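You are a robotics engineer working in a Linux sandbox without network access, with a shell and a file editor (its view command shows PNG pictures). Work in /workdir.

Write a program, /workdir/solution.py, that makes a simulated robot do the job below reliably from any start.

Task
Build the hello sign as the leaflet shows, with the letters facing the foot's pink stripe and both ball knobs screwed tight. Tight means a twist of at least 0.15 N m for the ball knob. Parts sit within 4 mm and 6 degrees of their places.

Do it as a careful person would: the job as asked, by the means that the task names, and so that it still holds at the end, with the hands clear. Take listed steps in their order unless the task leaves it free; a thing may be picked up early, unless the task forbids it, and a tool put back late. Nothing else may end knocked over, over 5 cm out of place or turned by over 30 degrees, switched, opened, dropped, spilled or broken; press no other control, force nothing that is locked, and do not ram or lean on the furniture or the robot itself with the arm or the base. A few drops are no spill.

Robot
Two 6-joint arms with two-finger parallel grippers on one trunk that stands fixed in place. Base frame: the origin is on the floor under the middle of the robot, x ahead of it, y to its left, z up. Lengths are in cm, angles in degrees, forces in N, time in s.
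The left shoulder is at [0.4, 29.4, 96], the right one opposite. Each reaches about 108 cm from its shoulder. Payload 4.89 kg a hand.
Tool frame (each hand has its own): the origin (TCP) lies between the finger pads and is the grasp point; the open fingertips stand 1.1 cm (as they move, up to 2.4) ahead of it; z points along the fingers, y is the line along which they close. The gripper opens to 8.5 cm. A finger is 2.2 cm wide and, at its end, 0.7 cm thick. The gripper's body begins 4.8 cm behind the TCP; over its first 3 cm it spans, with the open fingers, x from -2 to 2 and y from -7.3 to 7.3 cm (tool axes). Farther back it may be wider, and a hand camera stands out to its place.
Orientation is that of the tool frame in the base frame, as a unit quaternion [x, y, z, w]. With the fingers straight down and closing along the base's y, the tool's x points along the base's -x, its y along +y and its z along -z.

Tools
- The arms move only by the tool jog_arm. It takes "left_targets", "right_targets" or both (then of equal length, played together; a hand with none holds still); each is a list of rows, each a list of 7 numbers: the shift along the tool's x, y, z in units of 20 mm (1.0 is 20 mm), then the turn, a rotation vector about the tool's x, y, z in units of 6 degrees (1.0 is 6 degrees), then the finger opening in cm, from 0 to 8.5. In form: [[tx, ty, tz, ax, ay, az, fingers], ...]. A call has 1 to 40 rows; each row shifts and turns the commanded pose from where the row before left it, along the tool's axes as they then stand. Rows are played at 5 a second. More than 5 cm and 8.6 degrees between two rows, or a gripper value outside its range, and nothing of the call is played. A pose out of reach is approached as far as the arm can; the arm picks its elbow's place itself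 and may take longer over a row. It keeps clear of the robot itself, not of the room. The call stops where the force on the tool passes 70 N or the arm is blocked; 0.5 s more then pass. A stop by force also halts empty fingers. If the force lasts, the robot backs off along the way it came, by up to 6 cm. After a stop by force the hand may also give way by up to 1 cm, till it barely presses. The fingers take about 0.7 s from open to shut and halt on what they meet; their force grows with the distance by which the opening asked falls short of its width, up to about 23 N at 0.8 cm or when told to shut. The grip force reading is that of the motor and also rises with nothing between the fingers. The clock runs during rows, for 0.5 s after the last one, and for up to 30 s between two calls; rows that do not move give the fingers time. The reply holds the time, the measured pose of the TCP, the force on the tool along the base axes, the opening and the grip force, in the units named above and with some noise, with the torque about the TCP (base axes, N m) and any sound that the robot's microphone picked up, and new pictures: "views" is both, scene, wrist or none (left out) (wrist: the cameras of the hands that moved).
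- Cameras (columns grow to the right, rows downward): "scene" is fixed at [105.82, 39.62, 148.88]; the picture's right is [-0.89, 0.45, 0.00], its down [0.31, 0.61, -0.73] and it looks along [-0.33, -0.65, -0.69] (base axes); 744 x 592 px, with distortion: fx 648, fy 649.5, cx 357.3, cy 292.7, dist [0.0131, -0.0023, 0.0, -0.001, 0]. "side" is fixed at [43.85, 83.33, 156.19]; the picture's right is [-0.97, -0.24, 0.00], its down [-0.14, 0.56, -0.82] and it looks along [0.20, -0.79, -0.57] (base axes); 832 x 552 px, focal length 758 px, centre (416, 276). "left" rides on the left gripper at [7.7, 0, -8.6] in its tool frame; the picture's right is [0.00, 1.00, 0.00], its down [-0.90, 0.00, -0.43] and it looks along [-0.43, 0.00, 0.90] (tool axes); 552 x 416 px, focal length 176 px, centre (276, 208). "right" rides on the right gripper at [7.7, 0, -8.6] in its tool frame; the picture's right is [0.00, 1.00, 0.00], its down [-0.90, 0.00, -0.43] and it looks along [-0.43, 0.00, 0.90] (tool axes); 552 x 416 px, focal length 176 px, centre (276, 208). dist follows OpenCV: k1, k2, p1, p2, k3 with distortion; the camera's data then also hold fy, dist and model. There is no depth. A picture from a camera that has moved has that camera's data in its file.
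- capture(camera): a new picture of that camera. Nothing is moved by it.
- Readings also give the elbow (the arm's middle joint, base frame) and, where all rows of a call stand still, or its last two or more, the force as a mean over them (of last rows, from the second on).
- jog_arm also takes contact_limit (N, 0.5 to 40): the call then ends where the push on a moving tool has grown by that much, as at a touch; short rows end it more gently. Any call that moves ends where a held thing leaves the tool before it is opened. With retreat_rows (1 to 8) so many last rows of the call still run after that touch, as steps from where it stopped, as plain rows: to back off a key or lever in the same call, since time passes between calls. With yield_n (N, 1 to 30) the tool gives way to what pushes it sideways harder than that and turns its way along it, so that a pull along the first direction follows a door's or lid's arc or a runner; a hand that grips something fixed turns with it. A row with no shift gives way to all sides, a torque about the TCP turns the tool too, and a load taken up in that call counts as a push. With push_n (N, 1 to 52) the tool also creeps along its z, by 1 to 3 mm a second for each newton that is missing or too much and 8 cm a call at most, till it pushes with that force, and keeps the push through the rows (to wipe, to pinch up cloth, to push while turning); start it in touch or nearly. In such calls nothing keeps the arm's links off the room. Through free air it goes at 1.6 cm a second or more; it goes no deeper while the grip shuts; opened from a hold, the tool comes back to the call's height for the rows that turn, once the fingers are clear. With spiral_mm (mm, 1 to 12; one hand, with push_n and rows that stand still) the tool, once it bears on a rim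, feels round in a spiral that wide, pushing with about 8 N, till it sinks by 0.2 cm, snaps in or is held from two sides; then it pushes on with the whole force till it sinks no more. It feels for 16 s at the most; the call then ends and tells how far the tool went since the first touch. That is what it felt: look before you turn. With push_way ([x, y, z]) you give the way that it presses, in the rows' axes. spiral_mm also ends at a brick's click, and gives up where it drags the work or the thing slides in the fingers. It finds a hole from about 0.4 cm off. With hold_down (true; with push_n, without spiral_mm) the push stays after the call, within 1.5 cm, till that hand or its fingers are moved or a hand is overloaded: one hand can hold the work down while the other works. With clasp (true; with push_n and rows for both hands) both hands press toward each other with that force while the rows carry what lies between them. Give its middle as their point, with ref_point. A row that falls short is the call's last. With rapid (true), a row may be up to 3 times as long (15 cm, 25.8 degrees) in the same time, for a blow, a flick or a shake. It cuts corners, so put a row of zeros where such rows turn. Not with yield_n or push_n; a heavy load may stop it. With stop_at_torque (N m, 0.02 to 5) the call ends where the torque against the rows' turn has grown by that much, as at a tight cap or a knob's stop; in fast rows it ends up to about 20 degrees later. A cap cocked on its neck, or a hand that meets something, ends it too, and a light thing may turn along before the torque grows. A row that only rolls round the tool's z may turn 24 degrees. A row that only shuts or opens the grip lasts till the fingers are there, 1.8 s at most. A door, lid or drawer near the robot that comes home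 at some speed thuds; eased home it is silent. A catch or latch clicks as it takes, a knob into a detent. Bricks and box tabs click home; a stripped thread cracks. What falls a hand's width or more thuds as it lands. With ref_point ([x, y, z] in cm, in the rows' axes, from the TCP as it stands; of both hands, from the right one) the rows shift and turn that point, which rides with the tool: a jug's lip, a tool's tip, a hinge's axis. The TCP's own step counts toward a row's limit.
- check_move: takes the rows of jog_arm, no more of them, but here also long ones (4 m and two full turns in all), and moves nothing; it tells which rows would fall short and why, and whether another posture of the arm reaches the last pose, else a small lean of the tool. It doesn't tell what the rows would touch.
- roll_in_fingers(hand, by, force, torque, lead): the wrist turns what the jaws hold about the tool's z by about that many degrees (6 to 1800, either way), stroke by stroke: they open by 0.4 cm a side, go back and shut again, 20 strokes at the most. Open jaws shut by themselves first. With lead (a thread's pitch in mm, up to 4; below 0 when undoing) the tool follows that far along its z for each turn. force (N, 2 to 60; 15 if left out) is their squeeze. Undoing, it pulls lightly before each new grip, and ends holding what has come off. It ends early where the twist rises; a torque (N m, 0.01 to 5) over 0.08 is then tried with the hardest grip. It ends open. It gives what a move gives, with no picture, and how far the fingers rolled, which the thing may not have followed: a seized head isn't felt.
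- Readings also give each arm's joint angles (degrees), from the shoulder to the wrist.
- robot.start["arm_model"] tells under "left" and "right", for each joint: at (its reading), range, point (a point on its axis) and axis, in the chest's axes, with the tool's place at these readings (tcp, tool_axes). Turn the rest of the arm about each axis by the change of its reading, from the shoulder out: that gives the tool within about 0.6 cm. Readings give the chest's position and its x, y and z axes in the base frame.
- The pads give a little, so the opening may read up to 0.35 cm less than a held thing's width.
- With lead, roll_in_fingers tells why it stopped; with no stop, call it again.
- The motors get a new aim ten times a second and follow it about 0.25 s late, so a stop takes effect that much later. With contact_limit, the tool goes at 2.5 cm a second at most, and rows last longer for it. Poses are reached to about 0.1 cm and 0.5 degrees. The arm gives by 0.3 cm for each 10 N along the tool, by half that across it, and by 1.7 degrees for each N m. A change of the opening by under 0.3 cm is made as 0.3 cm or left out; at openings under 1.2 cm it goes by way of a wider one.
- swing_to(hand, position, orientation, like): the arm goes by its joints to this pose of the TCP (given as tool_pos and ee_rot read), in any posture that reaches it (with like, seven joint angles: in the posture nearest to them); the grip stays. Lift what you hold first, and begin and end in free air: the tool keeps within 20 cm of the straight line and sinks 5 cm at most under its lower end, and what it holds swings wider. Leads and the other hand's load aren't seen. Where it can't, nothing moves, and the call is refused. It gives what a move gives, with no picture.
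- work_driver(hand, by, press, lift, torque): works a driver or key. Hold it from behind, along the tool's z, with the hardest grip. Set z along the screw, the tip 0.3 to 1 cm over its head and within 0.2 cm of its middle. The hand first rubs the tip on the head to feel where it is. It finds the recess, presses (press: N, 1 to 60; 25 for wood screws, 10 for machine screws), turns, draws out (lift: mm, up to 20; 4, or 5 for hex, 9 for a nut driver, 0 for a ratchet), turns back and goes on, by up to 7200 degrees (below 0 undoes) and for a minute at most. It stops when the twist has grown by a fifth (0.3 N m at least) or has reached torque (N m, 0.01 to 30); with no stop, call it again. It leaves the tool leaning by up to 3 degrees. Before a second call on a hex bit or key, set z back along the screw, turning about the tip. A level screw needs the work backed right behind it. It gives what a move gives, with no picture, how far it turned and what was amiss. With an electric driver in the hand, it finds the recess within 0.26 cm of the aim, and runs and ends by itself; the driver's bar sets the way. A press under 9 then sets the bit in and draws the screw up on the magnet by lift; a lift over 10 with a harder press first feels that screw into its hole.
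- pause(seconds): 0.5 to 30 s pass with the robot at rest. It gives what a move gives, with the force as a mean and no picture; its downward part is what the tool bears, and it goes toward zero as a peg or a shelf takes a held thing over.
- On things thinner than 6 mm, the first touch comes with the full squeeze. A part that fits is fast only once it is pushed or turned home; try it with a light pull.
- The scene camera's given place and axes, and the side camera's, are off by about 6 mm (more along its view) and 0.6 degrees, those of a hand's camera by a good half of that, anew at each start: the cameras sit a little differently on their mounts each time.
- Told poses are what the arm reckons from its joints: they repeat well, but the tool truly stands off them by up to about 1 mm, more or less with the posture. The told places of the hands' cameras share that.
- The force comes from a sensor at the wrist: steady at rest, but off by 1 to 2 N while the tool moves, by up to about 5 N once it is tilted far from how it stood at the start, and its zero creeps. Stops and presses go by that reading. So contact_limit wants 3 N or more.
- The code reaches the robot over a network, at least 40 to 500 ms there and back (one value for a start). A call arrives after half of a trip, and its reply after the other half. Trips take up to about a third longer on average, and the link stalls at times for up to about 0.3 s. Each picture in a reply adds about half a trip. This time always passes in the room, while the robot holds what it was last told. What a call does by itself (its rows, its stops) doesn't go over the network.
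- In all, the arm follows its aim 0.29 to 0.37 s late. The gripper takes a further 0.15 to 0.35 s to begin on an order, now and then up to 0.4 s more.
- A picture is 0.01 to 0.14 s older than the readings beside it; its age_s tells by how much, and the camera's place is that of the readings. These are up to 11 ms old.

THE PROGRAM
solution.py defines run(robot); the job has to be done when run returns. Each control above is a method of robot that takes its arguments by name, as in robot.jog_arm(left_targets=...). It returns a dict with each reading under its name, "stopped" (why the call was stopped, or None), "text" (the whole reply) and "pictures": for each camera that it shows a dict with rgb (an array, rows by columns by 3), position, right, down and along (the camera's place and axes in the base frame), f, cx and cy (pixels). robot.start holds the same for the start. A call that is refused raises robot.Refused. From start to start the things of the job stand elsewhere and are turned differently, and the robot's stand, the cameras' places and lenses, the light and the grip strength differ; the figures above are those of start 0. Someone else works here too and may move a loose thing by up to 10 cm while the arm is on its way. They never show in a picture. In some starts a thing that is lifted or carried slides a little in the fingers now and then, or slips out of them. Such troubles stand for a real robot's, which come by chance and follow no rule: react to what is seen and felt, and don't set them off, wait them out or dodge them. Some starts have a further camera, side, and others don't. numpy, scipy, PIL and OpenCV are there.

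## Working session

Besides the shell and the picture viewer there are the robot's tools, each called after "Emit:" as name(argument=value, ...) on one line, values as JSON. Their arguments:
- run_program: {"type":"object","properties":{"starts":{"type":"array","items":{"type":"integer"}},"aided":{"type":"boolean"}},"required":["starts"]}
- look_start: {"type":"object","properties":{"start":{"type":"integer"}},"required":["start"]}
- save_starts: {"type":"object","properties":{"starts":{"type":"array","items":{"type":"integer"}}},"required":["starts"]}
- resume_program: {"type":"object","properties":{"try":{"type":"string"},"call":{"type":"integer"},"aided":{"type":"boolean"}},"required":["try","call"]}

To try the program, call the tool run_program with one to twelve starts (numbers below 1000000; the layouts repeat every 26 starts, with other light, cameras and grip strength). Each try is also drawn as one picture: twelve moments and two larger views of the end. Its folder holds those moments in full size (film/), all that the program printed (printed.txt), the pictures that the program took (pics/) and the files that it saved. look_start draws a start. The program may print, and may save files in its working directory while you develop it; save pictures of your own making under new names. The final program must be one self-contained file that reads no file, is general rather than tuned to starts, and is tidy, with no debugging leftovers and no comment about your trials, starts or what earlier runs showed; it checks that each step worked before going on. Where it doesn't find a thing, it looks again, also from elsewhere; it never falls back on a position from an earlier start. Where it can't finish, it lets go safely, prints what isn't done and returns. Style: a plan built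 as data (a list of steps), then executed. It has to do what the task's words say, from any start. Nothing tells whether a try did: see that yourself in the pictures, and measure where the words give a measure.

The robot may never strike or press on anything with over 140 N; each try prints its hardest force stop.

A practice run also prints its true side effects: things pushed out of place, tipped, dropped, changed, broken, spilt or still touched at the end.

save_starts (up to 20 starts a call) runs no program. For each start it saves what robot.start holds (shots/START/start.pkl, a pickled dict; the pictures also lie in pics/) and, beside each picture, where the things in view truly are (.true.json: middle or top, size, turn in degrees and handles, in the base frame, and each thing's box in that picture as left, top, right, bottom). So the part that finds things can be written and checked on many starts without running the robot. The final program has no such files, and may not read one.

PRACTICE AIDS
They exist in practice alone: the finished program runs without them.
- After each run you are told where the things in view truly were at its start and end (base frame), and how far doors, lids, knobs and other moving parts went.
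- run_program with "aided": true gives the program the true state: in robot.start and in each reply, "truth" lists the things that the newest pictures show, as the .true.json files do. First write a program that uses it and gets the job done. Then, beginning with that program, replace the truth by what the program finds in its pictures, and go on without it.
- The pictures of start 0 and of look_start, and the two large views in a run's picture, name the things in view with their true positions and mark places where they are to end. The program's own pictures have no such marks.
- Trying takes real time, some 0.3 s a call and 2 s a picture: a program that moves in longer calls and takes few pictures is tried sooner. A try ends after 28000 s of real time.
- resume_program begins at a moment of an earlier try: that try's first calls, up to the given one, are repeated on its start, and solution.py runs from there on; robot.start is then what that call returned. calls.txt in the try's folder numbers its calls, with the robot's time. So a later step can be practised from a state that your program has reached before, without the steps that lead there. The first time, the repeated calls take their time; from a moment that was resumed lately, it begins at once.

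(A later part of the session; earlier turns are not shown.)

```bash
cd /workdir && cat dev/a_geom.py dev/b_arm.py
```

```text
"""Builds the HELLO sign.

Lengths are in cm and angles in degrees. A pose is a 4 x 4 matrix in the base frame.
"""
import collections
import contextlib
import functools
import itertools
from dataclasses import astuple, dataclass, field

import cv2
import numpy as np
from scipy.spatial import ConvexHull
from scipy.spatial.transform import Rotation


# ---------------------------------------------------------------- geometry

X, Y, Z = np.eye(3)


def unit(v):
    v = np.asarray(v, float)
    return v / np.maximum(np.linalg.norm(v, axis=-1, keepdims=True), 1e-12)


def pose(place=(0, 0, 0), axes=None):
    place = np.asarray(place, float)
    axes = np.eye(3) if axes is None else np.asarray(axes, float)
    out = np.zeros(np.broadcast_shapes(place.shape[:-1], axes.shape[:-2]) + (4, 4))
    out[..., :3, :3], out[..., :3, 3], out[..., 3, 3] = axes, place, 1
    return out


def shift(x=0.0, y=0.0, z=0.0):
    return pose(np.stack(np.broadcast_arrays(x, y, z), -1))


def turn(axis, degrees):
    vectors = np.radians(np.asarray(degrees, float))[..., None] * unit(axis)
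    axes = Rotation.from_rotvec(vectors.reshape(-1, 3)).as_matrix()
    return pose(axes=axes.reshape(vectors.shape + (3,)))


def aimed(place, z, y):
    """The pose at a place whose z is as given and whose y is as near as can be to the one given."""
    z = unit(z)
    x = unit(np.cross(y, z))
    return pose(place, np.stack(np.broadcast_arrays(x, np.cross(z, x), z), -1))


def inverse(frame):
    axes = np.swapaxes(frame[..., :3, :3], -1, -2)
    return pose(-(axes @ frame[..., :3, 3:])[..., 0], axes)


def carry(frame, points):
    return np.asarray(points, float) @ np.swapaxes(frame[..., :3, :3], -1, -2) + frame[..., None, :3, 3]


def twisted(frame, twist):
    """The frame shifted and turned along its own axes by six numbers (cm, radians)."""
    return frame @ pose(twist[:3], Rotation.from_rotvec(twist[3:]).as_matrix())


def twist_between(a, b):
    step = inverse(a) @ b
    return np.r_[step[:3, 3], Rotation.from_matrix(step[:3, :3]).as_rotvec()]


def apart(a, b):
    """Distance (cm) and angle (degrees) between two poses."""
    twist = twist_between(a, b)
    return np.linalg.norm(twist[:3]), np.degrees(np.linalg.norm(twist[3:]))


def between(a, b, count):
    """Poses along the straight way from a (left out) to b."""
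    share = np.arange(1, count + 1)[:, None] / count
    twist = twist_between(a, b)
    return a @ pose(share * twist[:3], Rotation.from_rotvec(share * twist[3:]).as_matrix())


def heading(direction):
    return np.degrees(np.arctan2(direction[1], direction[0]))


def grid(xs, ys, z=0.0):
    return np.stack(np.broadcast_arrays(np.asarray(xs, float)[:, None], ys, z), -1)


@dataclass
class Boxes:
    """Oriented boxes: their poses and half sizes."""
    frames: np.ndarray
    halves: np.ndarray

    @staticmethod
    def spanning(*spans):
        """Upright boxes, each given as (x0, x1, y0, y1, z0, z1)."""
        spans = np.array(spans, float).reshape(-1, 3, 2)
        return Boxes(pose(spans.mean(2)), np.abs(spans[..., 1] - spans[..., 0]) / 2)

    @staticmethod
    def joined(groups):
        groups = [Boxes.spanning(), *groups]
        return Boxes(np.concatenate([g.frames for g in groups]), np.concatenate([g.halves for g in groups]))

    def at(self, frame):
        return Boxes(frame @ self.frames, self.halves)

    def grown(self, by):
        return Boxes(self.frames, np.maximum(self.halves + by, 1e-3))

    def only(self, which):
        return Boxes(self.frames[which], self.halves[which])

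    def corners(self):
        signs = np.array(list(itertools.product((-1, 1), repeat=3)))
        return carry(self.frames, self.halves[:, None] * signs).reshape(-1, 3)

    def local(self, points):
        axes = self.frames[:, :3, :3]
        offsets = np.einsum("kij,ki->kj", axes, self.frames[:, :3, 3])
        flat = points.reshape(-1, 3) @ axes.transpose(1, 0, 2).reshape(3, -1)
        return flat.reshape(points.shape[:-1] + offsets.shape) - offsets

    def distances(self, points):
        """Distance from each point to each box; 0 inside."""
        beyond = np.maximum(np.abs(self.local(points)) - self.halves, 0)
        return np.sqrt(np.einsum("...i,...i->...", beyond, beyond))

    def hide(self, eye, points):
        """Which of a list of points have a box between them and the eye. A box round the eye hides nothing."""
        rays, starts = points - eye, self.local(eye)
        along = unit(rays) @ (self.frames[:, :3, 3] - eye).T
        n, k = np.nonzero(along * np.abs(along) > (starts ** 2).sum(1) - (self.halves ** 2).sum(1))
        way = np.einsum("nij,ni->nj", self.frames[k, :3, :3], rays[n])
        way = np.where(np.abs(way) < 1e-9, 1e-9, way)
        middle, spread = -starts[k] / way, self.halves[k] / np.abs(way)
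        enter, leave = (middle - spread).max(1), (middle + spread).min(1)
        return np.bincount(n[(enter < leave) & (enter < 1) & (enter > 0)], minlength=len(points)) > 0


NOTHING = Boxes.spanning()


def separation(frames_a, halves_a, frames_b, halves_b):
    """The widest gap between paired boxes along any separating axis; negative where they overlap."""
    back = np.swapaxes(frames_a[:, :3, :3], 1, 2)
    axes = back @ frames_b[:, :3, :3]
    offset = (back @ (frames_b[:, :3, 3:] - frames_a[:, :3, 3:]))[..., 0]
    size = np.abs(axes)
    gap_a = np.abs(offset) - halves_a - np.einsum("nij,nj->ni", size, halves_b)
    gap_b = np.abs(np.einsum("nij,ni->nj", axes, offset)) - halves_b - np.einsum("nij,ni->nj", size, halves_a)
    one, two = [1, 2, 0], [2, 0, 1]
    across = (np.abs(offset[:, two, None] * axes[:, one] - offset[:, one, None] * axes[:, two])
              - halves_a[:, one, None] * size[:, two] - halves_a[:, two, None] * size[:, one]
              - halves_b[:, None, one] * size[:, :, two] - halves_b[:, None, two] * size[:, :, one])
    length = np.sqrt(np.maximum(1 - axes ** 2, 1e-12))
    gap_c = np.where(length > 0.05, across / length, -np.inf)
    return np.maximum(np.maximum(gap_a.max(1), gap_b.max(1)), gap_c.max((1, 2)))


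def clearance(frames, halves, obstacles, enough):
    """For each of many sets of boxes, how far it stays from the obstacles, up to `enough`."""
    halves = np.broadcast_to(halves, frames.shape[:2] + (3,))
    result = np.full(len(frames), float(enough))
    if not frames.size or not len(obstacles.frames):
        return result
    centres, radii = frames[..., :3, 3], np.linalg.norm(halves, axis=-1)
    middle = centres.mean(1)
    extent = (np.linalg.norm(centres - middle[:, None], axis=-1) + radii).max(1)
    sets, others = np.nonzero(obstacles.distances(middle) < extent[:, None] + enough)
    for first in range(0, len(sets), 20000):
        n, k = sets[first:first + 20000], others[first:first + 20000]
        local = (centres[n] - obstacles.frames[k, None, :3, 3]) @ obstacles.frames[k, :3, :3]
        beyond = np.maximum(np.abs(local) - obstacles.halves[k, None], 0)
        pair, m = np.nonzero(np.einsum("...i,...i->...", beyond, beyond) < (radii[n] + enough) ** 2)
        n, k = n[pair], k[pair]
        np.minimum.at(result, n, separation(frames[n, m], halves[n, m], obstacles.frames[k], obstacles.halves[k]))
    return result


# ---------------------------------------------------------------- the robot's build

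UPPER_ARM, FOREARM, WRIST_ASIDE, WRIST_ON, HAND_LENGTH = 42.5, 39.2, 13.4, 10.0, 24.2
JOINT_LOW = np.array([-165, -90, 11, -60, 18, -173.5])
JOINT_HIGH = np.array([165, 105, 158, 268, 162, 173.5])
JOINT_SWEEP = np.radians([85, 85, 55, 30, 27, 12])
TOOL_AT_ZERO = pose(axes=[[-1, 0, 0], [0, 0, 1], [0, 1, 0]])
CAMERA_IN_TOOL = aimed((7.7, 0, -8.6), (-0.43, 0, 0.903), (-0.903, 0, -0.43))
WIDEST = 8.5
ARM_BALLS = [np.array(balls, float) for balls in (
    [(0, 13.8, z, 7.5) for z in (-27, -18, -9, 0)] + [(0, 7, 0, 7.0), (0, 0.7, 0, 7.0)],
    [(0, 0.7, z, 6.8) for z in (-31, -25, -19, -14, -9, -4.5, 0)] + [(0, 8, 0, 4.7)],
    [(x, 0, 0, 4.7) for x in (-12, -8, -4)],
    [(0, 0, z, 4.5) for z in (-26.3, -22, -18, -15)])]
ARM_RADII = np.concatenate(ARM_BALLS)[:, 3]
FOREARM_BALLS = slice(0, 14)
HAND_MARGINS = np.array([0.1] * 2 + [0.15] * 2 + [0.3] * 9)[:, None]


class Linkage:
    """One arm's kinematics, elbow up and wrist outward. The left arm is the right one's mirror image."""

    def __init__(self, side, start):
        self.side = side
        self.base = np.add(start["chest position"], start["arm_model"][side]["point"][0])
        hand = 1 if side == "right" else -1
        self.mirror = pose(self.base, np.diag([1, hand, 1]))
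        self.unmirror = np.diag([1.0, hand, 1, 1])

    def links(self, joints):
        """The frames of the turret, the elbow, the forearm's end and the wrist, and the tool's pose."""
        q = np.moveaxis(np.asarray(joints, float), -1, 0)
        turret = self.mirror @ turn(Z, q[0])
        elbow = turret @ turn(Y, q[1]) @ shift(z=UPPER_ARM)
        end = elbow @ turn(Y, q[2]) @ shift(z=FOREARM)
        wrist = end @ turn(Y, -q[3]) @ shift(WRIST_ON, WRIST_ASIDE)
        tool = wrist @ turn(X, -q[4]) @ turn(Y, q[5]) @ TOOL_AT_ZERO @ shift(z=HAND_LENGTH) @ self.unmirror
        return turret, elbow, end, wrist, tool

    def tool(self, joints):
        return self.links(joints)[-1]

    def solve(self, tools):
        """Joint angles for tool poses, and whether each pose is within reach."""
        local = inverse(self.mirror) @ tools @ self.unmirror
        wrist = local[..., :3, 3] - HAND_LENGTH * local[..., :3, 2]
        out = np.sqrt(np.maximum(wrist[..., 0] ** 2 + wrist[..., 1] ** 2 - WRIST_ASIDE ** 2, 1e-9))
        swing = np.arctan2(wrist[..., 1], wrist[..., 0]) - np.arctan2(WRIST_ASIDE, out)
        m = turn(Z, -np.degrees(swing)) @ local @ inverse(TOOL_AT_ZERO)
        pitch = np.arctan2(-m[..., 0, 1], -m[..., 2, 1])
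        bend = np.arccos(np.clip(m[..., 1, 1], -1, 1))
        roll = np.arctan2(-m[..., 1, 0], m[..., 1, 2])
        far, high = out - WRIST_ON * np.cos(pitch), wrist[..., 2] + WRIST_ON * np.sin(pitch)
        cosine = (far ** 2 + high ** 2 - UPPER_ARM ** 2 - FOREARM ** 2) / (2 * UPPER_ARM * FOREARM)
        elbow = np.arccos(np.clip(cosine, -1, 1))
        shoulder = np.arctan2(far, high) - np.arctan2(FOREARM * np.sin(elbow), UPPER_ARM + FOREARM * np.cos(elbow))
        joints = np.degrees(np.stack([swing, shoulder, elbow, shoulder + elbow - pitch, bend, roll], -1))
        joints[..., 3] = (joints[..., 3] + 76) % 360 - 76
        return joints, ((joints >= JOINT_LOW) & (joints <= JOINT_HIGH)).all(-1)

    def balls(self, links):
        """The middles of the balls that stand for the arm."""
        return np.concatenate([carry(frame, balls[:, :3]) for frame, balls in zip(links[1:], ARM_BALLS)], -2)

    def boxes(self, joints, gap):
        """The whole arm and its hand as boxes."""
        links = self.links(joints)
        turret, elbow = links[0][:3, 3], links[1][:3, 3]
        upper_arm = np.linspace(turret, elbow, 6) + 13.8 * links[0][:3, 1]
        middles, radii = np.vstack([self.balls(links), upper_arm]), np.r_[ARM_RADII, [6.5] * 6]
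        return Boxes.joined([Boxes(pose(middles), np.outer(radii, [0.9] * 3)),
                             hand_shape(round(float(gap), 1)).grown(0.1).at(links[-1])])


def fingertip(gap):
    """How far the fingertips stand ahead of the TCP at an opening."""
    return np.sqrt(5.7 ** 2 - (np.asarray(gap) / 2 - 0.55) ** 2) - 3.27


@functools.lru_cache(None)
def hand_shape(gap):
    """The hand as boxes in the tool frame; the pads come first."""
    tip, inner = float(fingertip(gap)), gap / 2
    spans = [(1.1, 0.7, 3.75, 0.0), (0.8, 1.25, 4.2, 0.7), (1.4, 3.1, 5.4, 3.8)]
    fingers = Boxes.spanning(*[(-x, x, side * inner, side * (inner + y), tip - back, tip - front)
                               for x, y, back, front in spans for side in (-1, 1)])
    ends = np.array([(0, inner + 2.5, tip - 5), (0, min(5.9 + 0.15 * gap, 6.6), -6.2 - 0.29 * gap)])
    ends = np.array([ends * (1, -1, 1), ends])
    along = ends[:, 1] - ends[:, 0]
    levers = Boxes(aimed(ends.mean(1), along, X), np.tile([0.6, 1.4, np.linalg.norm(along[0]) / 2 + 0.5], (2, 1)))
    body = Boxes.spanning((-1.95, 1.95, -inner - 1.6, inner + 1.6, -6.5, tip - 4.1), (-2, 2, -6.4, 6.4, -9.7, -6.0),
                          (-3.75, 3.75, -3.9, 3.9, -14, -7.9), (-5.6, -3, -1.8, 1.8, -12, -8),
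                          (3.7, 9.9, -1.3, 1.3, -12.4, -8.1))
    return Boxes.joined([fingers, levers, body])
```

```bash
cd /workdir && cat dev/c_kit.py
```

```text
# ---------------------------------------------------------------- the kit

HUES = {  # how a colour differs from the table's: direction and its spread, least and most strength
    "table": (0, 999, -1, 0.14), "white": (-135, 45, 0.13, 0.75), "pale": (80, 45, 0.1, 0.55), "brown": (35, 30, 0.22, 1.15),
    "gold": (76, 19, 0.36, 9), "orange": (25, 19, 0.62, 9), "pink": (-37, 20, 0.38, 1.8), "red": (-10, 16, 0.75, 9),
    "teal": (-172, 19, 0.65, 9), "blue": (-130, 20, 0.5, 9), "purple": (-78, 21, 0.45, 9), "green": (160, 40, 0.2, 1.3)}
SHADES = {  # how a patch differs from what is round it: weights of its red, green, blue and weakest channel
    "bright": (0.67, 0.67, 0.67, 0), "dark": (-0.67, -0.67, -0.67, 0), "whiter": (0, 0, 0, 1.3),
    "yellower": (0, 1.3, -1.3, 0), "redder": (2, -2, 0, 0)}
COLOURS = [*HUES, *SHADES]


def slab(*span):
    return Boxes.spanning(span).corners()


def rings(place, *levels):
    """Points on circles round an upright line, each given by its height and radius."""
    return np.vstack([place + Z * z + 1.01 * radius * turn(Z, np.arange(0, 360, 22.5))[:, :3, 0] for z, radius in levels])


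class Look:
    """What a thing looks like: convex patches, each of one colour. The first one's is the thing's own."""

    def __init__(self, *patches):
        self.colour = COLOURS.index(patches[0][0])
        self.colours = np.array([COLOURS.index(colour) for colour, _ in patches])
        self.middles = np.array([points.mean(0) for _, points in patches])
        hulls = [ConvexHull(points) for _, points in patches]
        planes = [np.unique(hull.equations.round(5), axis=0) for hull in hulls]
        self.planes, self.firsts = np.vstack(planes), np.cumsum([0, *map(len, planes)])[:-1]
        samples = []
        for number, hull in enumerate(hulls):
            for face, corner in zip(*np.nonzero(hull.neighbors > np.arange(hull.nsimplex)[:, None])):
                normals = hull.equations[[face, hull.neighbors[face, corner]], :3]
                a, b = hull.points[np.delete(hull.simplices[face], corner)]
                count = int(min(np.linalg.norm(b - a) / 0.3, 40)) + 1
                if normals[0] @ normals[1] < 0.9999 and np.linalg.norm(b - a) > 0.06:
                    samples += [(a + (b - a) * (n + 0.5) / count, (b - a) / count, normals, number) for n in range(count)]
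        self.points, self.steps, self.normals, self.patches = map(np.array, zip(*samples))

    def outline(self, eye):
        """The samples that lie on the patches' outlines as seen from a place, and that the thing itself leaves free."""
        front = np.einsum("nki,ni->nk", self.normals, eye - self.points) > 0
        rim = np.flatnonzero(front[:, 0] != front[:, 1])
        slope = (self.points[rim] - eye) @ self.planes[:, :3].T
        share = -(self.planes @ (*eye, 1) + 0.004) / np.where(slope == 0, 1e-9, slope)
        enter = np.maximum.reduceat(np.where(slope < 0, share, -np.inf), self.firsts, 1)
        leave = np.minimum.reduceat(np.where(slope < 0, np.inf, share), self.firsts, 1)
        alike = self.colours[self.patches[rim], None] == self.colours
        return rim[~((enter < leave) & (leave > 0) & (alike | (enter < 1))).any(1)]


@dataclass
class Grasps:
    """Ways to hold a part: the tool's pose in the part's frame, the width held, and how little it is liked."""
    tools: np.ndarray
    widths: np.ndarray
    costs: np.ndarray

    @staticmethod
    def joined(groups):
        return Grasps(*(np.concatenate(column) for column in zip(*map(astuple, groups))))


def pinches(points, across, width, inward, angles, beyond, cost=0.0):
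    """Grasps that close along `across`, come along `inward` turned by each angle, and pass each point by `beyond`."""
    tools, costs = [], []
    for point, angle, side in itertools.product(points, angles, (1, -1)):
        way = turn(across, angle)[:3, :3] @ inward
        depth, aside = beyond(angle) if callable(beyond) else (beyond, 0)
        tools.append(aimed(point + way * (depth - fingertip(width)) + aside * np.cross(across, way), way, side * across))
        costs.append(cost(angle) if callable(cost) else cost)
    return Grasps(np.array(tools), np.full(len(tools), width), np.array(costs, float))


def down_to(floor):
    """How far slanted pads pass a point, and stand aside of it, to cover it best with a corner `floor` beyond it."""
    def beyond(angle):
        sine, cosine = abs(np.sin(np.radians(angle))), np.cos(np.radians(angle))
        edge = min(1.1, floor / (2 * sine + 1e-9))
        return (floor - edge * sine) / cosine, np.sign(angle) * (1.1 - edge)
    return beyond


def by_slant(per_degree, straight=0.0):
    return lambda angle: straight + per_degree * abs(angle)


@dataclass(eq=False)
class Kind:
    """A sort of thing.

    `alike` are the turns that leave it the same, `twins` those that leave its outline the same; `rests` are the ways
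    to set it down on the table, and `lies` the ways in which it may be found there. `telltale` is the place that tells
    the twins apart, and `face` the side from which that is seen best.
    """
    name: str
    boxes: Boxes
    look: Look
    grasps: Grasps = None
    alike: np.ndarray = field(default_factory=lambda: np.eye(4)[None])
    twins: np.ndarray = field(default_factory=lambda: np.eye(4)[None])
    rests: tuple = ()
    lies: tuple = (np.eye(4),)
    telltale: tuple = None
    face: tuple = (0, 0, 0)

    def __post_init__(self):
        self.middle = self.boxes.frames[0, :3, 3]
        self.telltale = self.middle if self.telltale is None else self.telltale
        if self.grasps is not None and np.abs(self.boxes.corners()).max() > 3:    # long enough to meet the hand
            hands = [hand_shape(width + 0.2).at(tool) for tool, width in zip(self.grasps.tools, self.grasps.widths)]
            room = clearance(np.array([hand.frames for hand in hands]), np.array([hand.halves for hand in hands]),
                             self.boxes, 1)
            self.grasps = Grasps(*(column[room > 0.05] for column in astuple(self.grasps)))


SLANTS = (-60, -45, -30, -15, 0, 15, 30, 45, 60)
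ANY_TURN = turn(Z, np.arange(0, 360, 15))
HALF_TURN = turn(Z, [0, 180])
FLIPS = np.concatenate([HALF_TURN, turn(X, 180) @ HALF_TURN])
TABLE_TOP = 74.0

TABLE = Kind("table", Boxes.spanning((0, 70, 0, 200, -5, 0)),
             Look(*[(colour, slab(0, 65, 0, 130, -0.01, 0)) for colour in ("table", "bright")]))

BOARD = turn(Y, 30)
LEAFLET = Kind("leaflet", Boxes.spanning((-0.2, 6, -21.2, 21.2, 0, 30.2)).at(BOARD),
               Look(("white", carry(BOARD, slab(0, 0.05, -21, 21, 0, 29.7)))))

FOOT = Kind(
    "foot", Boxes.spanning((-10, 10, -4, 4, 0, 4)),
    Look(("white", slab(-10, 10, -4, 4, 0, 4)), ("bright", slab(-10, 10, -4, 4, 3.99, 4.01)),
         ("redder", slab(-6, 6, -4.02, -4, 1.65, 2.35)),
         *[("dark", slab(x - 1.03, x + 1.03, -1.23, 1.23, 4.01, 4.02)) for x in (-4, 4)],
         *[("dark", rings((x, y, 0), (4.01, 0.34), (4.02, 0.34))) for x, y in ((-8, 2.1), (-8, -2.1), (8, 0))]),
    Grasps.joined([pinches([(x, 0, 2.6)], Y, 8.0, -Z, SLANTS[1:-1], 0.8, abs(x)) for x in (-1.5, 0, 1.5)]),
    twins=HALF_TURN)

BLOCK_HOLES = (-2.75, 2.75)
BLOCK = Kind(
    "tulip block", Boxes.spanning((-10.8, 10.8, -2.5, 2.5, 0, 3.2)),
    Look(("pale", slab(-10.8, 10.8, -2.5, 2.5, 0, 3.2)), ("bright", slab(-10.8, 10.8, -2.5, 2.5, 3.19, 3.21)),
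         *[("dark", rings((x, 0, 0), (3.21, 0.34), (3.22, 0.34))) for x in BLOCK_HOLES]),
    alike=HALF_TURN)

HOLDER = Kind(
    "tile holder", Boxes.spanning((-11, 11, -4.4, 4.4, 0, 1.0), *[
        (x - 1.0, x + 1.0, y - 0.6, y + 0.6, 1.0, 2.3) for x in np.arange(-2, 3) * 4.6 for y in (-3.8, 3.8)]),
    Look(("pale", slab(-11, 11, -4.4, 4.4, 0, 1.0)), ("bright", slab(-11, 11, -4.4, 4.4, 0.99, 1.01))),
    alike=HALF_TURN)

LYING_POST = shift(z=[1, 1.2, 1, 1.2]) @ turn(Y, 90) @ turn(Z, [0, 90, 180, 270]) @ shift(z=-12)
POST = Kind(
    "post", Boxes.spanning((-1, 1, -1.2, 1.2, 0, 22.5), (-0.6, -0.1, -0.25, 0.25, 22.5, 24.7)),
    Look(("brown", slab(-1, 0.25, -1.2, 1.2, 0, 22.5)),
         *[("brown", slab(0.2, 1, 0.4 * side, 1.2 * side, 0, 22.5)) for side in (-1, 1)],
         ("yellower", rings((-0.35, 0, 0), (22.5, 0.26), (24.6, 0.26)))),
    Grasps.joined(
        [pinches([(0, 0, z)], X, 2.0, side * Y, SLANTS, down_to(0.95), abs(z - 14) / 12)
         for z in (6, 10, 14, 17, 20) for side in (1, -1)]
        + [pinches([(0, 0, z)], Y, 2.4, side * X, SLANTS, down_to(0.75), abs(z - 14) / 12)
           for z in (6, 10, 14, 19) for side in (1, -1)]
        + [pinches([(0, 0, 21.3)], Y, 2.4, -Z, (-30, -15, 0, 15, 30), 0.5)]),
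    twins=shift(z=11.25) @ FLIPS @ shift(z=-11.25),
    rests=(*LYING_POST, np.eye(4)),
    lies=(shift(z=1.2) @ turn(X, 90) @ shift(z=-11.25), shift(z=1) @ turn(Y, 90) @ shift(z=-11.25)),
    telltale=(-0.35, 0, 23), face=(0, 0, 0.4))

TILE_RESTS = (shift(z=1.9), shift(z=0.6) @ turn(X, -90), shift(z=0.75) @ turn(X, 90))
TILE_GRASPS = Grasps.joined(
    [pinches([(0, -0.1, 0.6)], Y, 1.4, -Z, SLANTS, lambda angle: (1 - 0.015 * abs(angle), 0), by_slant(0.03)),
     pinches([(0, -0.1, -0.6)], Y, 1.4, Z, SLANTS, lambda angle: (1 - 0.015 * abs(angle), 0), 1.0),
     pinches([(1.0, -0.1, 0)], Y, 1.4, -X, (-45, -30, 0, 30, 45), 0.7, 1.0),
     pinches([(-1.0, -0.1, 0)], Y, 1.4, X, (-45, -30, 0, 30, 45), 0.7, 1.0),
     pinches([(2.3, -0.1, 1.0)], Y, 1.4, -Z, (38, 48), 0.8, 2.5),
     pinches([(-2.3, -0.1, 1.0)], Y, 1.4, -Z, (-38, -48), 0.8, 2.5),
     pinches([(0, 0, 0)], X, 7.4, Y, SLANTS, down_to(0.45), 1.5),
     pinches([(0, 0, 0)], X, 7.4, -Y, SLANTS, down_to(0.45), 1.5),
     pinches([(0, 0, 0)], X, 7.4, -Z, (-15, 0, 15), 0.3, 1.5),
     pinches([(0, 0, 0)], Z, 3.8, Y, SLANTS, down_to(0.45), 1.0),
     pinches([(0, 0, 0)], Z, 3.8, -Y, SLANTS, down_to(0.45), 1.0)])


def tile(letter, colour, strokes, symmetric=False):
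    """A letter tile; each stroke of its letter is given by its corners (x, z)."""
    return Kind(
        f"letter {letter}", Boxes.spanning((-2.9, 2.9, -0.8, 0.6, -1.9, 1.9), (-3.7, 3.7, -0.33, 0.33, -1.9, 1.9)),
        Look((colour, slab(-2.9, 2.9, -0.6, 0.6, -1.9, 1.9)), (colour, slab(-3.7, 3.7, -0.33, 0.33, -1.9, 1.9)),
             *[("whiter", np.array([(x, y, z) for x, z in stroke for y in (-0.8, -0.6)])) for stroke in strokes]),
        TILE_GRASPS, twins=HALF_TURN if symmetric else FLIPS, rests=TILE_RESTS,
        lies=TILE_RESTS[:2], face=(0, -1, 0))


def bar(x0, x1, z0, z1):
    return list(itertools.product((x0, x1), (z0, z1)))


STEM, BASE = bar(-1.08, -0.46, -1.35, 1.35), bar(-0.5, 1.05, -1.35, -0.74)
TILE_H = tile("H", "pink", [STEM, bar(0.46, 1.08, -1.35, 1.35), bar(-0.5, 0.5, -0.3, 0.3)], symmetric=True)
TILE_E = tile("E", "teal", [STEM, BASE, bar(-0.5, 1.05, 0.74, 1.35), bar(-0.5, 0.75, -0.3, 0.3)])
TILE_L = tile("L", "blue", [STEM, BASE])
TILE_O = tile("O", "orange", [[turn(Z, angle + end)[:2, 0] * size for end in (-24, 24)
                               for size in ((0.66, 0.8), (1.3, 1.44))] for angle in range(0, 360, 45)], symmetric=True)

RAIL = Kind(
    "rail", Boxes.spanning((-6, 6, -1.3, 1.3, -0.6, 0.6)),
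    Look(("brown", slab(-6, 6, -1.3, 1.3, -0.6, 0.6)), ("dark", slab(-0.62, 0.62, -0.5, 0.5, 0.6, 0.61)),
         *[("dark", rings((x, 0, 0), (0.6, 0.35), (0.61, 0.35))) for x in (-4.35, 4.35)]),
    Grasps.joined([pinches([(x, 0, 0)], Y, 2.6, -Z, SLANTS[1:-1], down_to(0.4), by_slant(0.02, abs(x) / 3))
                   for x in (-4.5, -2.5, 0, 2.5, 4.5)]),
    alike=HALF_TURN, rests=(shift(z=0.6),), lies=(shift(z=0.6), shift(z=1.3) @ turn(X, 90)))

KNOB_RESTS = (shift(z=1.35) @ turn(Y, -75), shift(z=1.9))
KNOB_UP = KNOB_RESTS[0][2, :3]
KNOB = Kind(
    "knob", Boxes.spanning((-1, 1, -1, 1, -1, 1), (-0.7, 0.7, -0.7, 0.7, -1.9, 0)),
    Look(("gold", rings(0, *[(1.35 * np.sin(a), 1.35 * np.cos(a)) for a in np.radians(np.arange(-60, 81, 20))])),
         ("gold", rings(0, (-1.9, 0.9), (-0.9, 0.9)))),
    Grasps.joined([pinches([(0, 0, 0)], Y, 2.7, -Z, np.arange(0, 76, 12.5), 0.6)]
                  + [pinches([(0, 0, 0)], unit(Y + skew * Z), 2.7, unit(skew * Y - Z), (50, 75), 0.6, 0.8)
                     for skew in (-0.2, 0.2)]
                  + [pinches([-0.3 * np.sign(across[2]) * across], across, 3.3, -KNOB_UP, (-57, -47, -35, 0, 35, 47, 57), 0.5, 30)
                     for across in turn(KNOB_UP, [30, 54, 78, 102, 126, 150])[:, :3, 1]]),
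    alike=ANY_TURN, twins=turn(KNOB_UP, np.arange(0, 360, 30)), rests=KNOB_RESTS, lies=KNOB_RESTS)

LOBE = np.vstack([carry(shift(0.8, 0, 3.5) @ turn(X, 90), rings(0, (-0.6, 1), (0.6, 1))), slab(0, 0.2, -0.6, 0.6, 1.3, 2)])
FLAT_HEART = shift(z=0.7) @ turn(X, 90) @ shift(z=-3)
HEART = Kind(
    "heart", Boxes.spanning((-1.8, 1.8, -0.6, 0.6, 1.1, 4.5), (-0.6, 0.6, -0.5, 0.5, 0, 1.1)),
    Look(("red", LOBE), ("red", LOBE * (-1, 1, 1)), ("red", slab(-1.1, 1.1, -0.8, 0.8, 1.1, 1.3))),
    Grasps.joined([pinches([(0, 0, 3.2)], Y, 1.2, -Z, np.arange(-60, 61, 7.5), 0.7, by_slant(0.02)),
                   pinches([(0, 0, 3.4)], X, 3.6, -Z, np.arange(-60, 61, 7.5), 0.7, 1.0),
                   pinches([(0, 0, 3.5)], X, 3.6, Y, SLANTS, down_to(0.5), 2.0),
                   pinches([(0, 0, 2.25)], Z, 4.5, Y, SLANTS, down_to(0.5), 2.0)]),
    alike=HALF_TURN, rests=(FLAT_HEART, np.eye(4)), lies=(shift(z=2.1), FLAT_HEART))


def tulip(name, colour, length):
    head = length - 1.2
    lying = shift(z=1.2) @ turn(Y, 90 - np.degrees(0.9 / head)) @ shift(z=-head)
    return Kind(
        f"{name} tulip", Boxes.spanning((-1.2, 1.2, -1.2, 1.2, head - 1.2, length), (-0.3, 0.3, -0.3, 0.3, 0, head)),
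        Look((colour, rings(Z * length, (-3.1, 0.35), (-2.35, 0.95), (-1.3, 1.05), (0, 0.85))),
             ("green", rings(0, (0, 0.3), (length - 3.1, 0.3)))),
        Grasps.joined([pinches([(0, 0, head - 3.9)], Y, 0.6, -Z, (45, 60, 75), 0.8),
                       pinches([(0, 0, head)], Y, 2.4, -Z, SLANTS[4:], 0.8, 1.5),
                       pinches([(0, 0, head)], Y, 2.4, -X, SLANTS, down_to(0.85), 2.0),
                       pinches([(0, 0, head - 3.9)], Y, 0.6, -X, SLANTS, down_to(0.6), 2.5)]),
        alike=ANY_TURN, rests=(lying,), lies=(shift(z=0.6), lying))


TULIPS = RED_TULIP, PURPLE_TULIP, YELLOW_TULIP = (
    tulip("red", "red", 15.4), tulip("purple", "purple", 12.9), tulip("yellow", "gold", 10.4))
TILES = (TILE_H, TILE_E, TILE_L, TILE_O)
PARTS = (POST, *TILES, RAIL, KNOB, HEART, *TULIPS)
```

```bash
cd /workdir && cat dev/d_plan.py dev/e_arm.py
```

```text
# ---------------------------------------------------------------- planning

PLAY = 1.2          # the fingers open this much wider than what they take
RUN_IN = 4.5        # length of the straight way in to a grasp and out of it
ROOMY = 1.5         # clearance that is kept in free travel
REGRASP = 6.0       # cost of setting a part down and taking it anew


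@dataclass
class Stance:
    """A pose in which a part stands by itself, and how far it has to rise from there to be well free.

    `host` is the thing that it is plugged into, if any, and `slant` how far the hand may lean there.
    """
    pose: np.ndarray
    rise: float = 1.0
    cost: float = 0.0
    host: object = None
    slant: float = 80.0


class Planner:
    def __init__(self, linkage):
        self.linkage = linkage
        self.random = np.random.default_rng(1)

    def slack(self, joints, gap, obstacles, load=None, enough=ROOMY):
        """How much room each posture leaves round the arm, the hand and what it holds, up to `enough`."""
        if len(joints) > 2000:
            return np.concatenate([self.slack(some, gap, obstacles, load, enough) for some in np.array_split(joints, 8)])
        links = self.linkage.links(joints)
        tools, balls = links[-1], self.linkage.balls(links)
        hand = hand_shape(round(float(gap), 1)).grown(HAND_MARGINS)
        boxes = hand if load is None else Boxes.joined([hand, load])
        room = clearance(tools[:, None] @ boxes.frames, boxes.halves, obstacles, enough)
        room = np.minimum(room, (obstacles.distances(balls).min(-1) - ARM_RADII).min(-1) - 0.5)
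        own = boxes.distances(carry(inverse(tools), balls[:, FOREARM_BALLS])).min(-1)
        return np.minimum(room, (own - ARM_RADII[FOREARM_BALLS]).min(-1) - 0.5)

    def strain(self, joints):
        """How awkward postures are: stretched out, or near a wrist's limit."""
        return (np.maximum(30 - joints[..., 2], 0) / 15 + np.maximum(np.abs(joints[..., 4] - 90) - 45, 0) / 25
                + np.maximum(np.abs(joints[..., 5]) - 150, 0) / 20)

    def rate(self, tools, widths, openings, rise, obstacles):
        """The cost of having the hand at each pose: it comes in open, shuts and rises. Infinite where it cannot."""
        stops = np.array([tools, tools @ shift(z=-RUN_IN / 2), tools @ shift(z=-RUN_IN), shift(z=rise) @ tools])
        joints, reached = self.linkage.solve(stops)
        fine = reached.all(0) & (np.abs(joints - joints[0]).max((0, 2)) < 70)
        room = np.where(fine, ROOMY, -1.0)
        for stop, gaps in ((0, openings), (2, openings), (1, openings), (0, widths), (3, widths)):
            for gap in np.unique(gaps[room > 0]):
                some = np.flatnonzero((gaps == gap) & (room > 0))
                room[some] = np.minimum(room[some], self.slack(joints[stop, some], gap, obstacles, enough=1.0))
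        slant = np.degrees(np.arccos(np.clip(-tools[:, 2, 2], -1, 1)))
        cost = self.strain(joints[0]) + (slant / 55) ** 2 + 1.5 * (1 - room) ** 2
        return np.where(room > 0, cost, np.inf)

    def path(self, start, goal, gap, obstacles, load=None, allowed=None):
        """Postures that lead from one to another clear of everything, or None. `allowed` vets the tool's poses."""
        ends = np.array([start, goal])
        for roomy, growth, rounds in ((3.0, 0.12, 16), (1.6, 0.05, 30), (0.8, 0.01, 80)):
            spare = np.minimum(self.slack(ends, gap, obstacles, load, roomy), roomy) - 0.1

            def free(joints):
                away = np.linalg.norm((joints[:, None] - ends) * JOINT_SWEEP, axis=-1)
                needed = np.minimum((spare + growth * away).min(1), roomy - 0.1)
                fine = self.slack(joints, gap, obstacles, load, roomy) >= needed
                return fine if allowed is None else fine & allowed(self.linkage.tool(joints))

            way = self.connect(ends, free, rounds)
            if way is not None:
                return self.shortened(way, free)
        return None

    @staticmethod
    def advance(starts, goals, free, stride=1.0):
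        """The share of each straight way that is free."""
        counts = (np.linalg.norm((goals - starts) * JOINT_SWEEP, axis=-1) / stride).astype(int) + 1
        done, going = np.zeros(len(starts), int), np.arange(len(starts))
        while len(going):
            steps = np.minimum(done[going, None] + np.arange(1, max(64 // len(going), 6) + 1), counts[going, None])
            joints = starts[going, None] + (steps / counts[going, None])[..., None] * (goals - starts)[going, None]
            fine = np.logical_and.accumulate(free(joints.reshape(-1, 6)).reshape(steps.shape), 1)
            done[going] = np.maximum(done[going], (steps * fine).max(1))
            going = going[fine[:, -1] & (done[going] < counts[going])]
        return done / counts

    def connect(self, ends, free, rounds):
        """Grows a tree of free ways from each end till the two meet."""
        nodes, parents, sides = ends, np.array([-1, -1]), np.array([0, 1])

        def grow(side, targets):
            nonlocal nodes, parents, sides
            own = np.flatnonzero(sides == side)
            near = own[np.linalg.norm((nodes[own] - targets[:, None]) * JOINT_SWEEP, axis=-1).argmin(1)]
            share = self.advance(nodes[near], targets, free)
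            kept = np.flatnonzero(share > 0)
            reached = nodes[near] + share[:, None] * (targets - nodes[near])
            nodes, parents = np.vstack([nodes, reached[kept]]), np.r_[parents, near[kept]]
            sides = np.r_[sides, np.full(len(kept), side)]
            return len(nodes) - len(kept) + np.arange(len(kept)), kept, share[kept]

        def lineage(node):
            return [] if node < 0 else [nodes[node], *lineage(parents[node])]

        fresh = np.array([1])
        for number in range(rounds):
            side = number % 2
            if len(fresh):
                added, kept, share = grow(side, nodes[fresh])
                if (share == 1).any():
                    ways = [np.array(lineage(a)[:0:-1] + lineage(b))
                            for a, b in zip(added[share == 1], fresh[kept[share == 1]])]
                    way = min(ways, key=lambda w: np.linalg.norm(np.diff(w, axis=0) * JOINT_SWEEP, axis=-1).sum())
                    return way[::-1] if side else way
            fresh = grow(side, self.detours(nodes[sides == side], nodes[sides != side]))[0]
        return None

    def detours(self, near, far, count=20):
        """Random postures round and above some others, some of them part of the way to further ones."""
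        near, far = self.random.choice(near, count), self.random.choice(far, count)
        tools = self.linkage.tool(near + np.clip(self.random.uniform(-1, 0.7, (count, 1)), 0, 1) * (far - near))
        spread = self.random.uniform(3, 16, (count, 1))
        step = spread * (self.random.uniform(0, 1, (count, 1)) * Z + self.random.normal(0, 0.4, (count, 3))
                         - self.random.uniform(0, 0.5, (count, 1)) * tools[:, :3, 2])
        sway = Rotation.from_rotvec(spread / 70 * self.random.normal(0, 1, (count, 3))).as_matrix()
        joints, reached = self.linkage.solve(pose(step) @ tools @ pose(axes=sway))
        return np.vstack([joints[reached], far[:1]])

    def shortened(self, way, free):
        """Cuts the corners of a way where that is free."""
        for _ in range(2 if len(way) > 2 else 0):
            dense = np.vstack([np.linspace(a, b, 3, endpoint=False) for a, b in zip(way, way[1:])] + [way[-1:]])[::-1]
            kept = [0]
            while kept[-1] < len(dense) - 1:
                later = dense[kept[-1] + 1:]
                share = self.advance(np.broadcast_to(dense[kept[-1]], later.shape), later, free)
                kept.append(kept[-1] + 1 + np.flatnonzero(share == 1).max(initial=0))
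            way = dense[kept]
        return way

    def prices(self, kind, stances, obstacles, wanted=True, askew=False, grasps=None):
        """For each stance and grasp: the least cost, the part's pose with it, and how much wider the fingers open."""
        grasps = grasps or kind.grasps
        poses = np.array([stance.pose for stance in stances])[:, None, None] @ kind.alike[:, None]
        wider = np.zeros((len(kind.alike), len(grasps.widths)))
        if askew:
            poses, wider = yielding(kind, poses[0], obstacles)
        tools = poses @ grasps.tools
        worth = wanted & (-tools[..., 2, 2] > np.cos(np.radians(stances[0].slant))) & (grasps.widths + wider <= 8)
        stance, like, grasp = np.nonzero(worth)
        rises, costs = np.array([(s.rise, s.cost) for s in stances])[stance].T
        widths, extra = grasps.widths[grasp], wider[like, grasp]
        table = np.full(worth.shape, np.inf)
        table[worth] = (self.rate(tools[worth], widths, np.minimum(widths + PLAY + extra, WIDEST), rises, obstacles)
                        + costs + 4 * np.sqrt(extra))
        best = table.argmin(1)
        chosen = np.take_along_axis(tools, best[:, None, :, None, None], 1)[:, 0]
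        return table.min(1), chosen @ inverse(grasps.tools), np.take_along_axis(wider, best, 0)

    def moves(self, kind, start, goals, stopovers, now, then=None):
        """Next moves that lead a part to one of its goals among the obstacles of `now`, the best first.

        `stopovers` gives the stances where it may be set down on the way. With `then`, the part only goes to a
        stopover for now, and the last move is to be made among those obstacles.
        """
        placing, place_poses, _ = self.prices(kind, goals, then or now)
        placing = placing + kind.grasps.costs
        finish, moves = placing.min(0), []
        if not np.isfinite(finish).any():
            return []
        if then is None:
            taking, take_poses, _ = self.prices(kind, [start], now, np.isfinite(finish))
            moves = [Move(taking[0, g] + finish[g], g, take_poses[0, g], 0.0, goals[k], place_poses[k, g], True)
                     for g, k in enumerate(placing.argmin(0)) if np.isfinite(taking[0, g] + finish[g])]
        if kind.rests and min((move.cost for move in moves), default=np.inf) > REGRASP:
            moves += self.moves_by_way_of(kind, start, stopovers(), finish, now, then)
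        return sorted(moves, key=lambda move: move.cost)

    def moves_by_way_of(self, kind, start, stances, finish, now, then):
        if not stances:
            return []
        taking, take_poses, wider = (column[0] for column in self.prices(kind, [start], now, askew=True))
        if not np.isfinite(taking).any():
            return []
        carrying = 0.3 * kind.grasps.costs
        wanted = (taking + carrying < (taking + carrying).min() + 8) | np.isfinite(finish)
        setting, set_poses, _ = self.prices(kind, stances, now, wanted)
        last = setting if then is None else self.prices(kind, stances, then, np.isfinite(finish))[0]
        onward = (last + finish).min(1)
        at_once = np.array([then is None or stance.host is None for stance in stances])
        if not np.isfinite(taking + setting + onward[:, None])[at_once].any():
            setting, set_poses, _ = self.prices(kind, stances, now, np.isfinite(taking) | (carrying < 2))
            for _ in range(2):
                via = (setting + carrying + REGRASP + onward[:, None]).min(0)
                onward = np.minimum(onward, (setting + via).min(1))
        onward[~at_once] = np.inf
        total = taking + carrying + setting + REGRASP + onward[:, None]
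        return [Move(total[k, g], g, take_poses[g], wider[g], stances[k], set_poses[k, g], False)
                for k, g in zip(*np.unravel_index(np.argsort(total, axis=None)[:40], total.shape))
                if np.isfinite(total[k, g])]

    def drags(self, kind, frame, shifts, obstacles, middle):
        """Those shifts that make a part easier to take, or else bring it nearer the work's middle, the best first.

        Each comes with a pose in which the shut fingers rest on the part's top.
        """
        ease = np.array([np.exp(-self.prices(kind, [Stance(there)], obstacles, askew=True)[0] / 2).sum()
                         + np.exp(-7 - np.linalg.norm(Thing(kind, there).middle - middle) / 5)
                         for there in (frame, *pose(shifts) @ frame)])
        gains = ease[1:] / (1 + np.linalg.norm(shifts, axis=1) / 20) - 1.2 * ease[0]
        body = kind.boxes.only([0]).at(frame)
        lengthwise = body.halves * (body.halves > 5)
        spots = np.unique(carry(body.frames[0], lengthwise * [[-0.7], [0], [0.7]]), axis=0)
        surface = carry(frame, kind.look.points)
        spots[:, 2] = [surface[np.linalg.norm((surface - spot)[:, :2], axis=1) < 2.2, 2].max() for spot in spots]
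        tools = np.concatenate([pinches(spots, across, 0.0, -Z, SLANTS, down_to(0)).tools
                                for across in turn(Z, np.arange(0, 180, 15))[:, :3, 1]])
        off_middle = np.linalg.norm((tools[:, :3, 3] - body.frames[0, :3, 3])[:, :2], axis=1)
        for step in shifts[np.argsort(-gains)[:(gains > 0).sum()]]:
            cost = off_middle / 4
            for share in (0, 1, 0.5):
                some = np.flatnonzero(np.isfinite(cost))
                cost[some] += self.rate(pose(share * step) @ tools[some], 0 * some, 0 * some, 1.0, obstacles)
            if np.isfinite(cost).any():
                yield step, tools[cost.argmin()]


@dataclass
class Move:
    """Taking a part with one grasp and setting it somewhere."""
    cost: float
    grasp: int
    source: np.ndarray
    wider: float
    stance: Stance
    target: np.ndarray
    last: bool


def yielding(kind, likes, obstacles):
    """The poses that a part takes on when fingers shut on it askew, and how much wider they open for that.

    Both are given for each way and each grasp. A lying post rolls between the fingers, and flat sides turn to the pads.
    """
    widths = kind.grasps.widths
    poses, wider = [np.broadcast_to(like, kind.grasps.tools.shape) for like in likes], [0 * widths] * len(likes)
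    for like in likes if kind in (RAIL, *TILES) else ():
        tools = like @ kind.grasps.tools
        pivots = (tools @ shift(z=fingertip(widths) - 0.6))[:, :3, 3]
        for angle in (-50, -40, -30, -15, 15, 30, 40, 50):
            poses.append(pose(pivots) @ turn(Z, angle) @ pose(-pivots) @ like)
            room = clearance((shift(z=0.3) @ poses[-1])[:, None] @ kind.boxes.frames, kind.boxes.halves, obstacles, 1)
            span = (widths + 2.2 * np.sin(np.radians(abs(angle)))) / np.cos(np.radians(angle))
            wider.append(np.where((room > 0.25) & (np.abs(tools[:, 2, 1]) < 0.1), (span - widths).round(1), WIDEST))
    for angle in (-24, -16, -8, 8, 16, 24) if kind is POST else ():
        rolled = likes[0, 0] @ turn(Z, angle)
        upward = max((side * rolled[:3, axis] for axis in (0, 1) for side in (1, -1)), key=lambda way: way[2])
        poses.append(np.broadcast_to(pose(upward * abs(angle) / 26) @ rolled, poses[0].shape))
        wider.append(0 * widths + round(abs(angle) / 50, 1))
    return np.array(poses)[None], np.array(wider)


# ---------------------------------------------------------------- driving an arm

class Trouble(Exception):
    """Something did not go as it should have."""


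class Blocked(Trouble):
    """No way was found to do something; nothing has been moved."""


class Arm:
    """One arm of the robot. Every move is reckoned from the pose that was last read."""

    def __init__(self, robot, side):
        self.robot, self.side = robot, side
        self.linkage = Linkage(side, robot.start)
        self.reading = robot.start
        self.opening = min(self.gap, WIDEST)

    def read(self, name):
        return self.reading[f"{self.side}_{name}"]

    @property
    def tool(self):
        return pose(self.read("tool_pos"), Rotation.from_quat(self.read("ee_rot")).as_matrix())

    @property
    def joints(self):
        return np.delete(self.read("joint angles"), 2)

    @property
    def gap(self):
        return self.read("finger_gap")

    @property
    def boxes(self):
        return self.linkage.boxes(self.joints, self.gap)

    def call(self, control, **arguments):
        """Uses one of the robot's moving controls, and tells why that was stopped, if it was."""
        try:
            self.reading = getattr(self.robot, control)(**arguments)
        except self.robot.Refused as refusal:
            raise Trouble(str(refusal)) from refusal
        return self.reading["stopped"] or ""

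    def jog(self, poses, **options):
        """Goes through the poses. Tells whether a limit that was set ended it early; any other stop is trouble."""
        steps = [twist_between(a, b) for a, b in zip([self.tool, *poses], poses)]
        rows = [[*map(float, step[:3] / 2), *map(float, np.degrees(step[3:]) / 6), float(self.opening)]
                for step in steps]
        for first in range(0, len(rows), 40):
            stopped = self.call("jog_arm", **{f"{self.side}_targets": rows[first:first + 40]}, views="none", **options)
            if "as much as was asked" in stopped:
                return True
            if stopped:
                raise Trouble(stopped)
        return False

    def line(self, goal, stride=2.0, **options):
        distance, angle = apart(self.tool, goal)
        return self.jog(between(self.tool, goal, int(max(distance / stride, angle / 6)) + 1), **options)

    def stay(self, rows=3, **options):
        return self.jog([self.tool] * rows, **options)

    def follow(self, postures):
        """Goes along straight ways between postures, slowing at each of them."""
        for a, b in zip(postures, postures[1:]):
            fine = self.linkage.tool(np.linspace(a, b, 201))
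            pace = np.array([apart(p, q) for p, q in zip(fine, fine[1:])]) / (3.0, 6.5)
            covered = np.r_[0, np.cumsum(pace.max(1))]
            count = int(covered[-1]) + 2
            share = np.linspace(0, 1, count + 2)[1:]
            eased = 0.7 * share + 0.3 * share * share * (3 - 2 * share)
            along = np.interp(eased * covered[-1], covered, np.linspace(0, 1, 201))
            way = self.linkage.tool(a + along[:, None] * (b - a))
            self.jog(way)
            if apart(self.tool, way[-1])[0] > 1.5:
                raise Trouble("the arm did not get through")

    def grip(self, opening, **options):
        self.opening = opening
        self.stay(**options)
```

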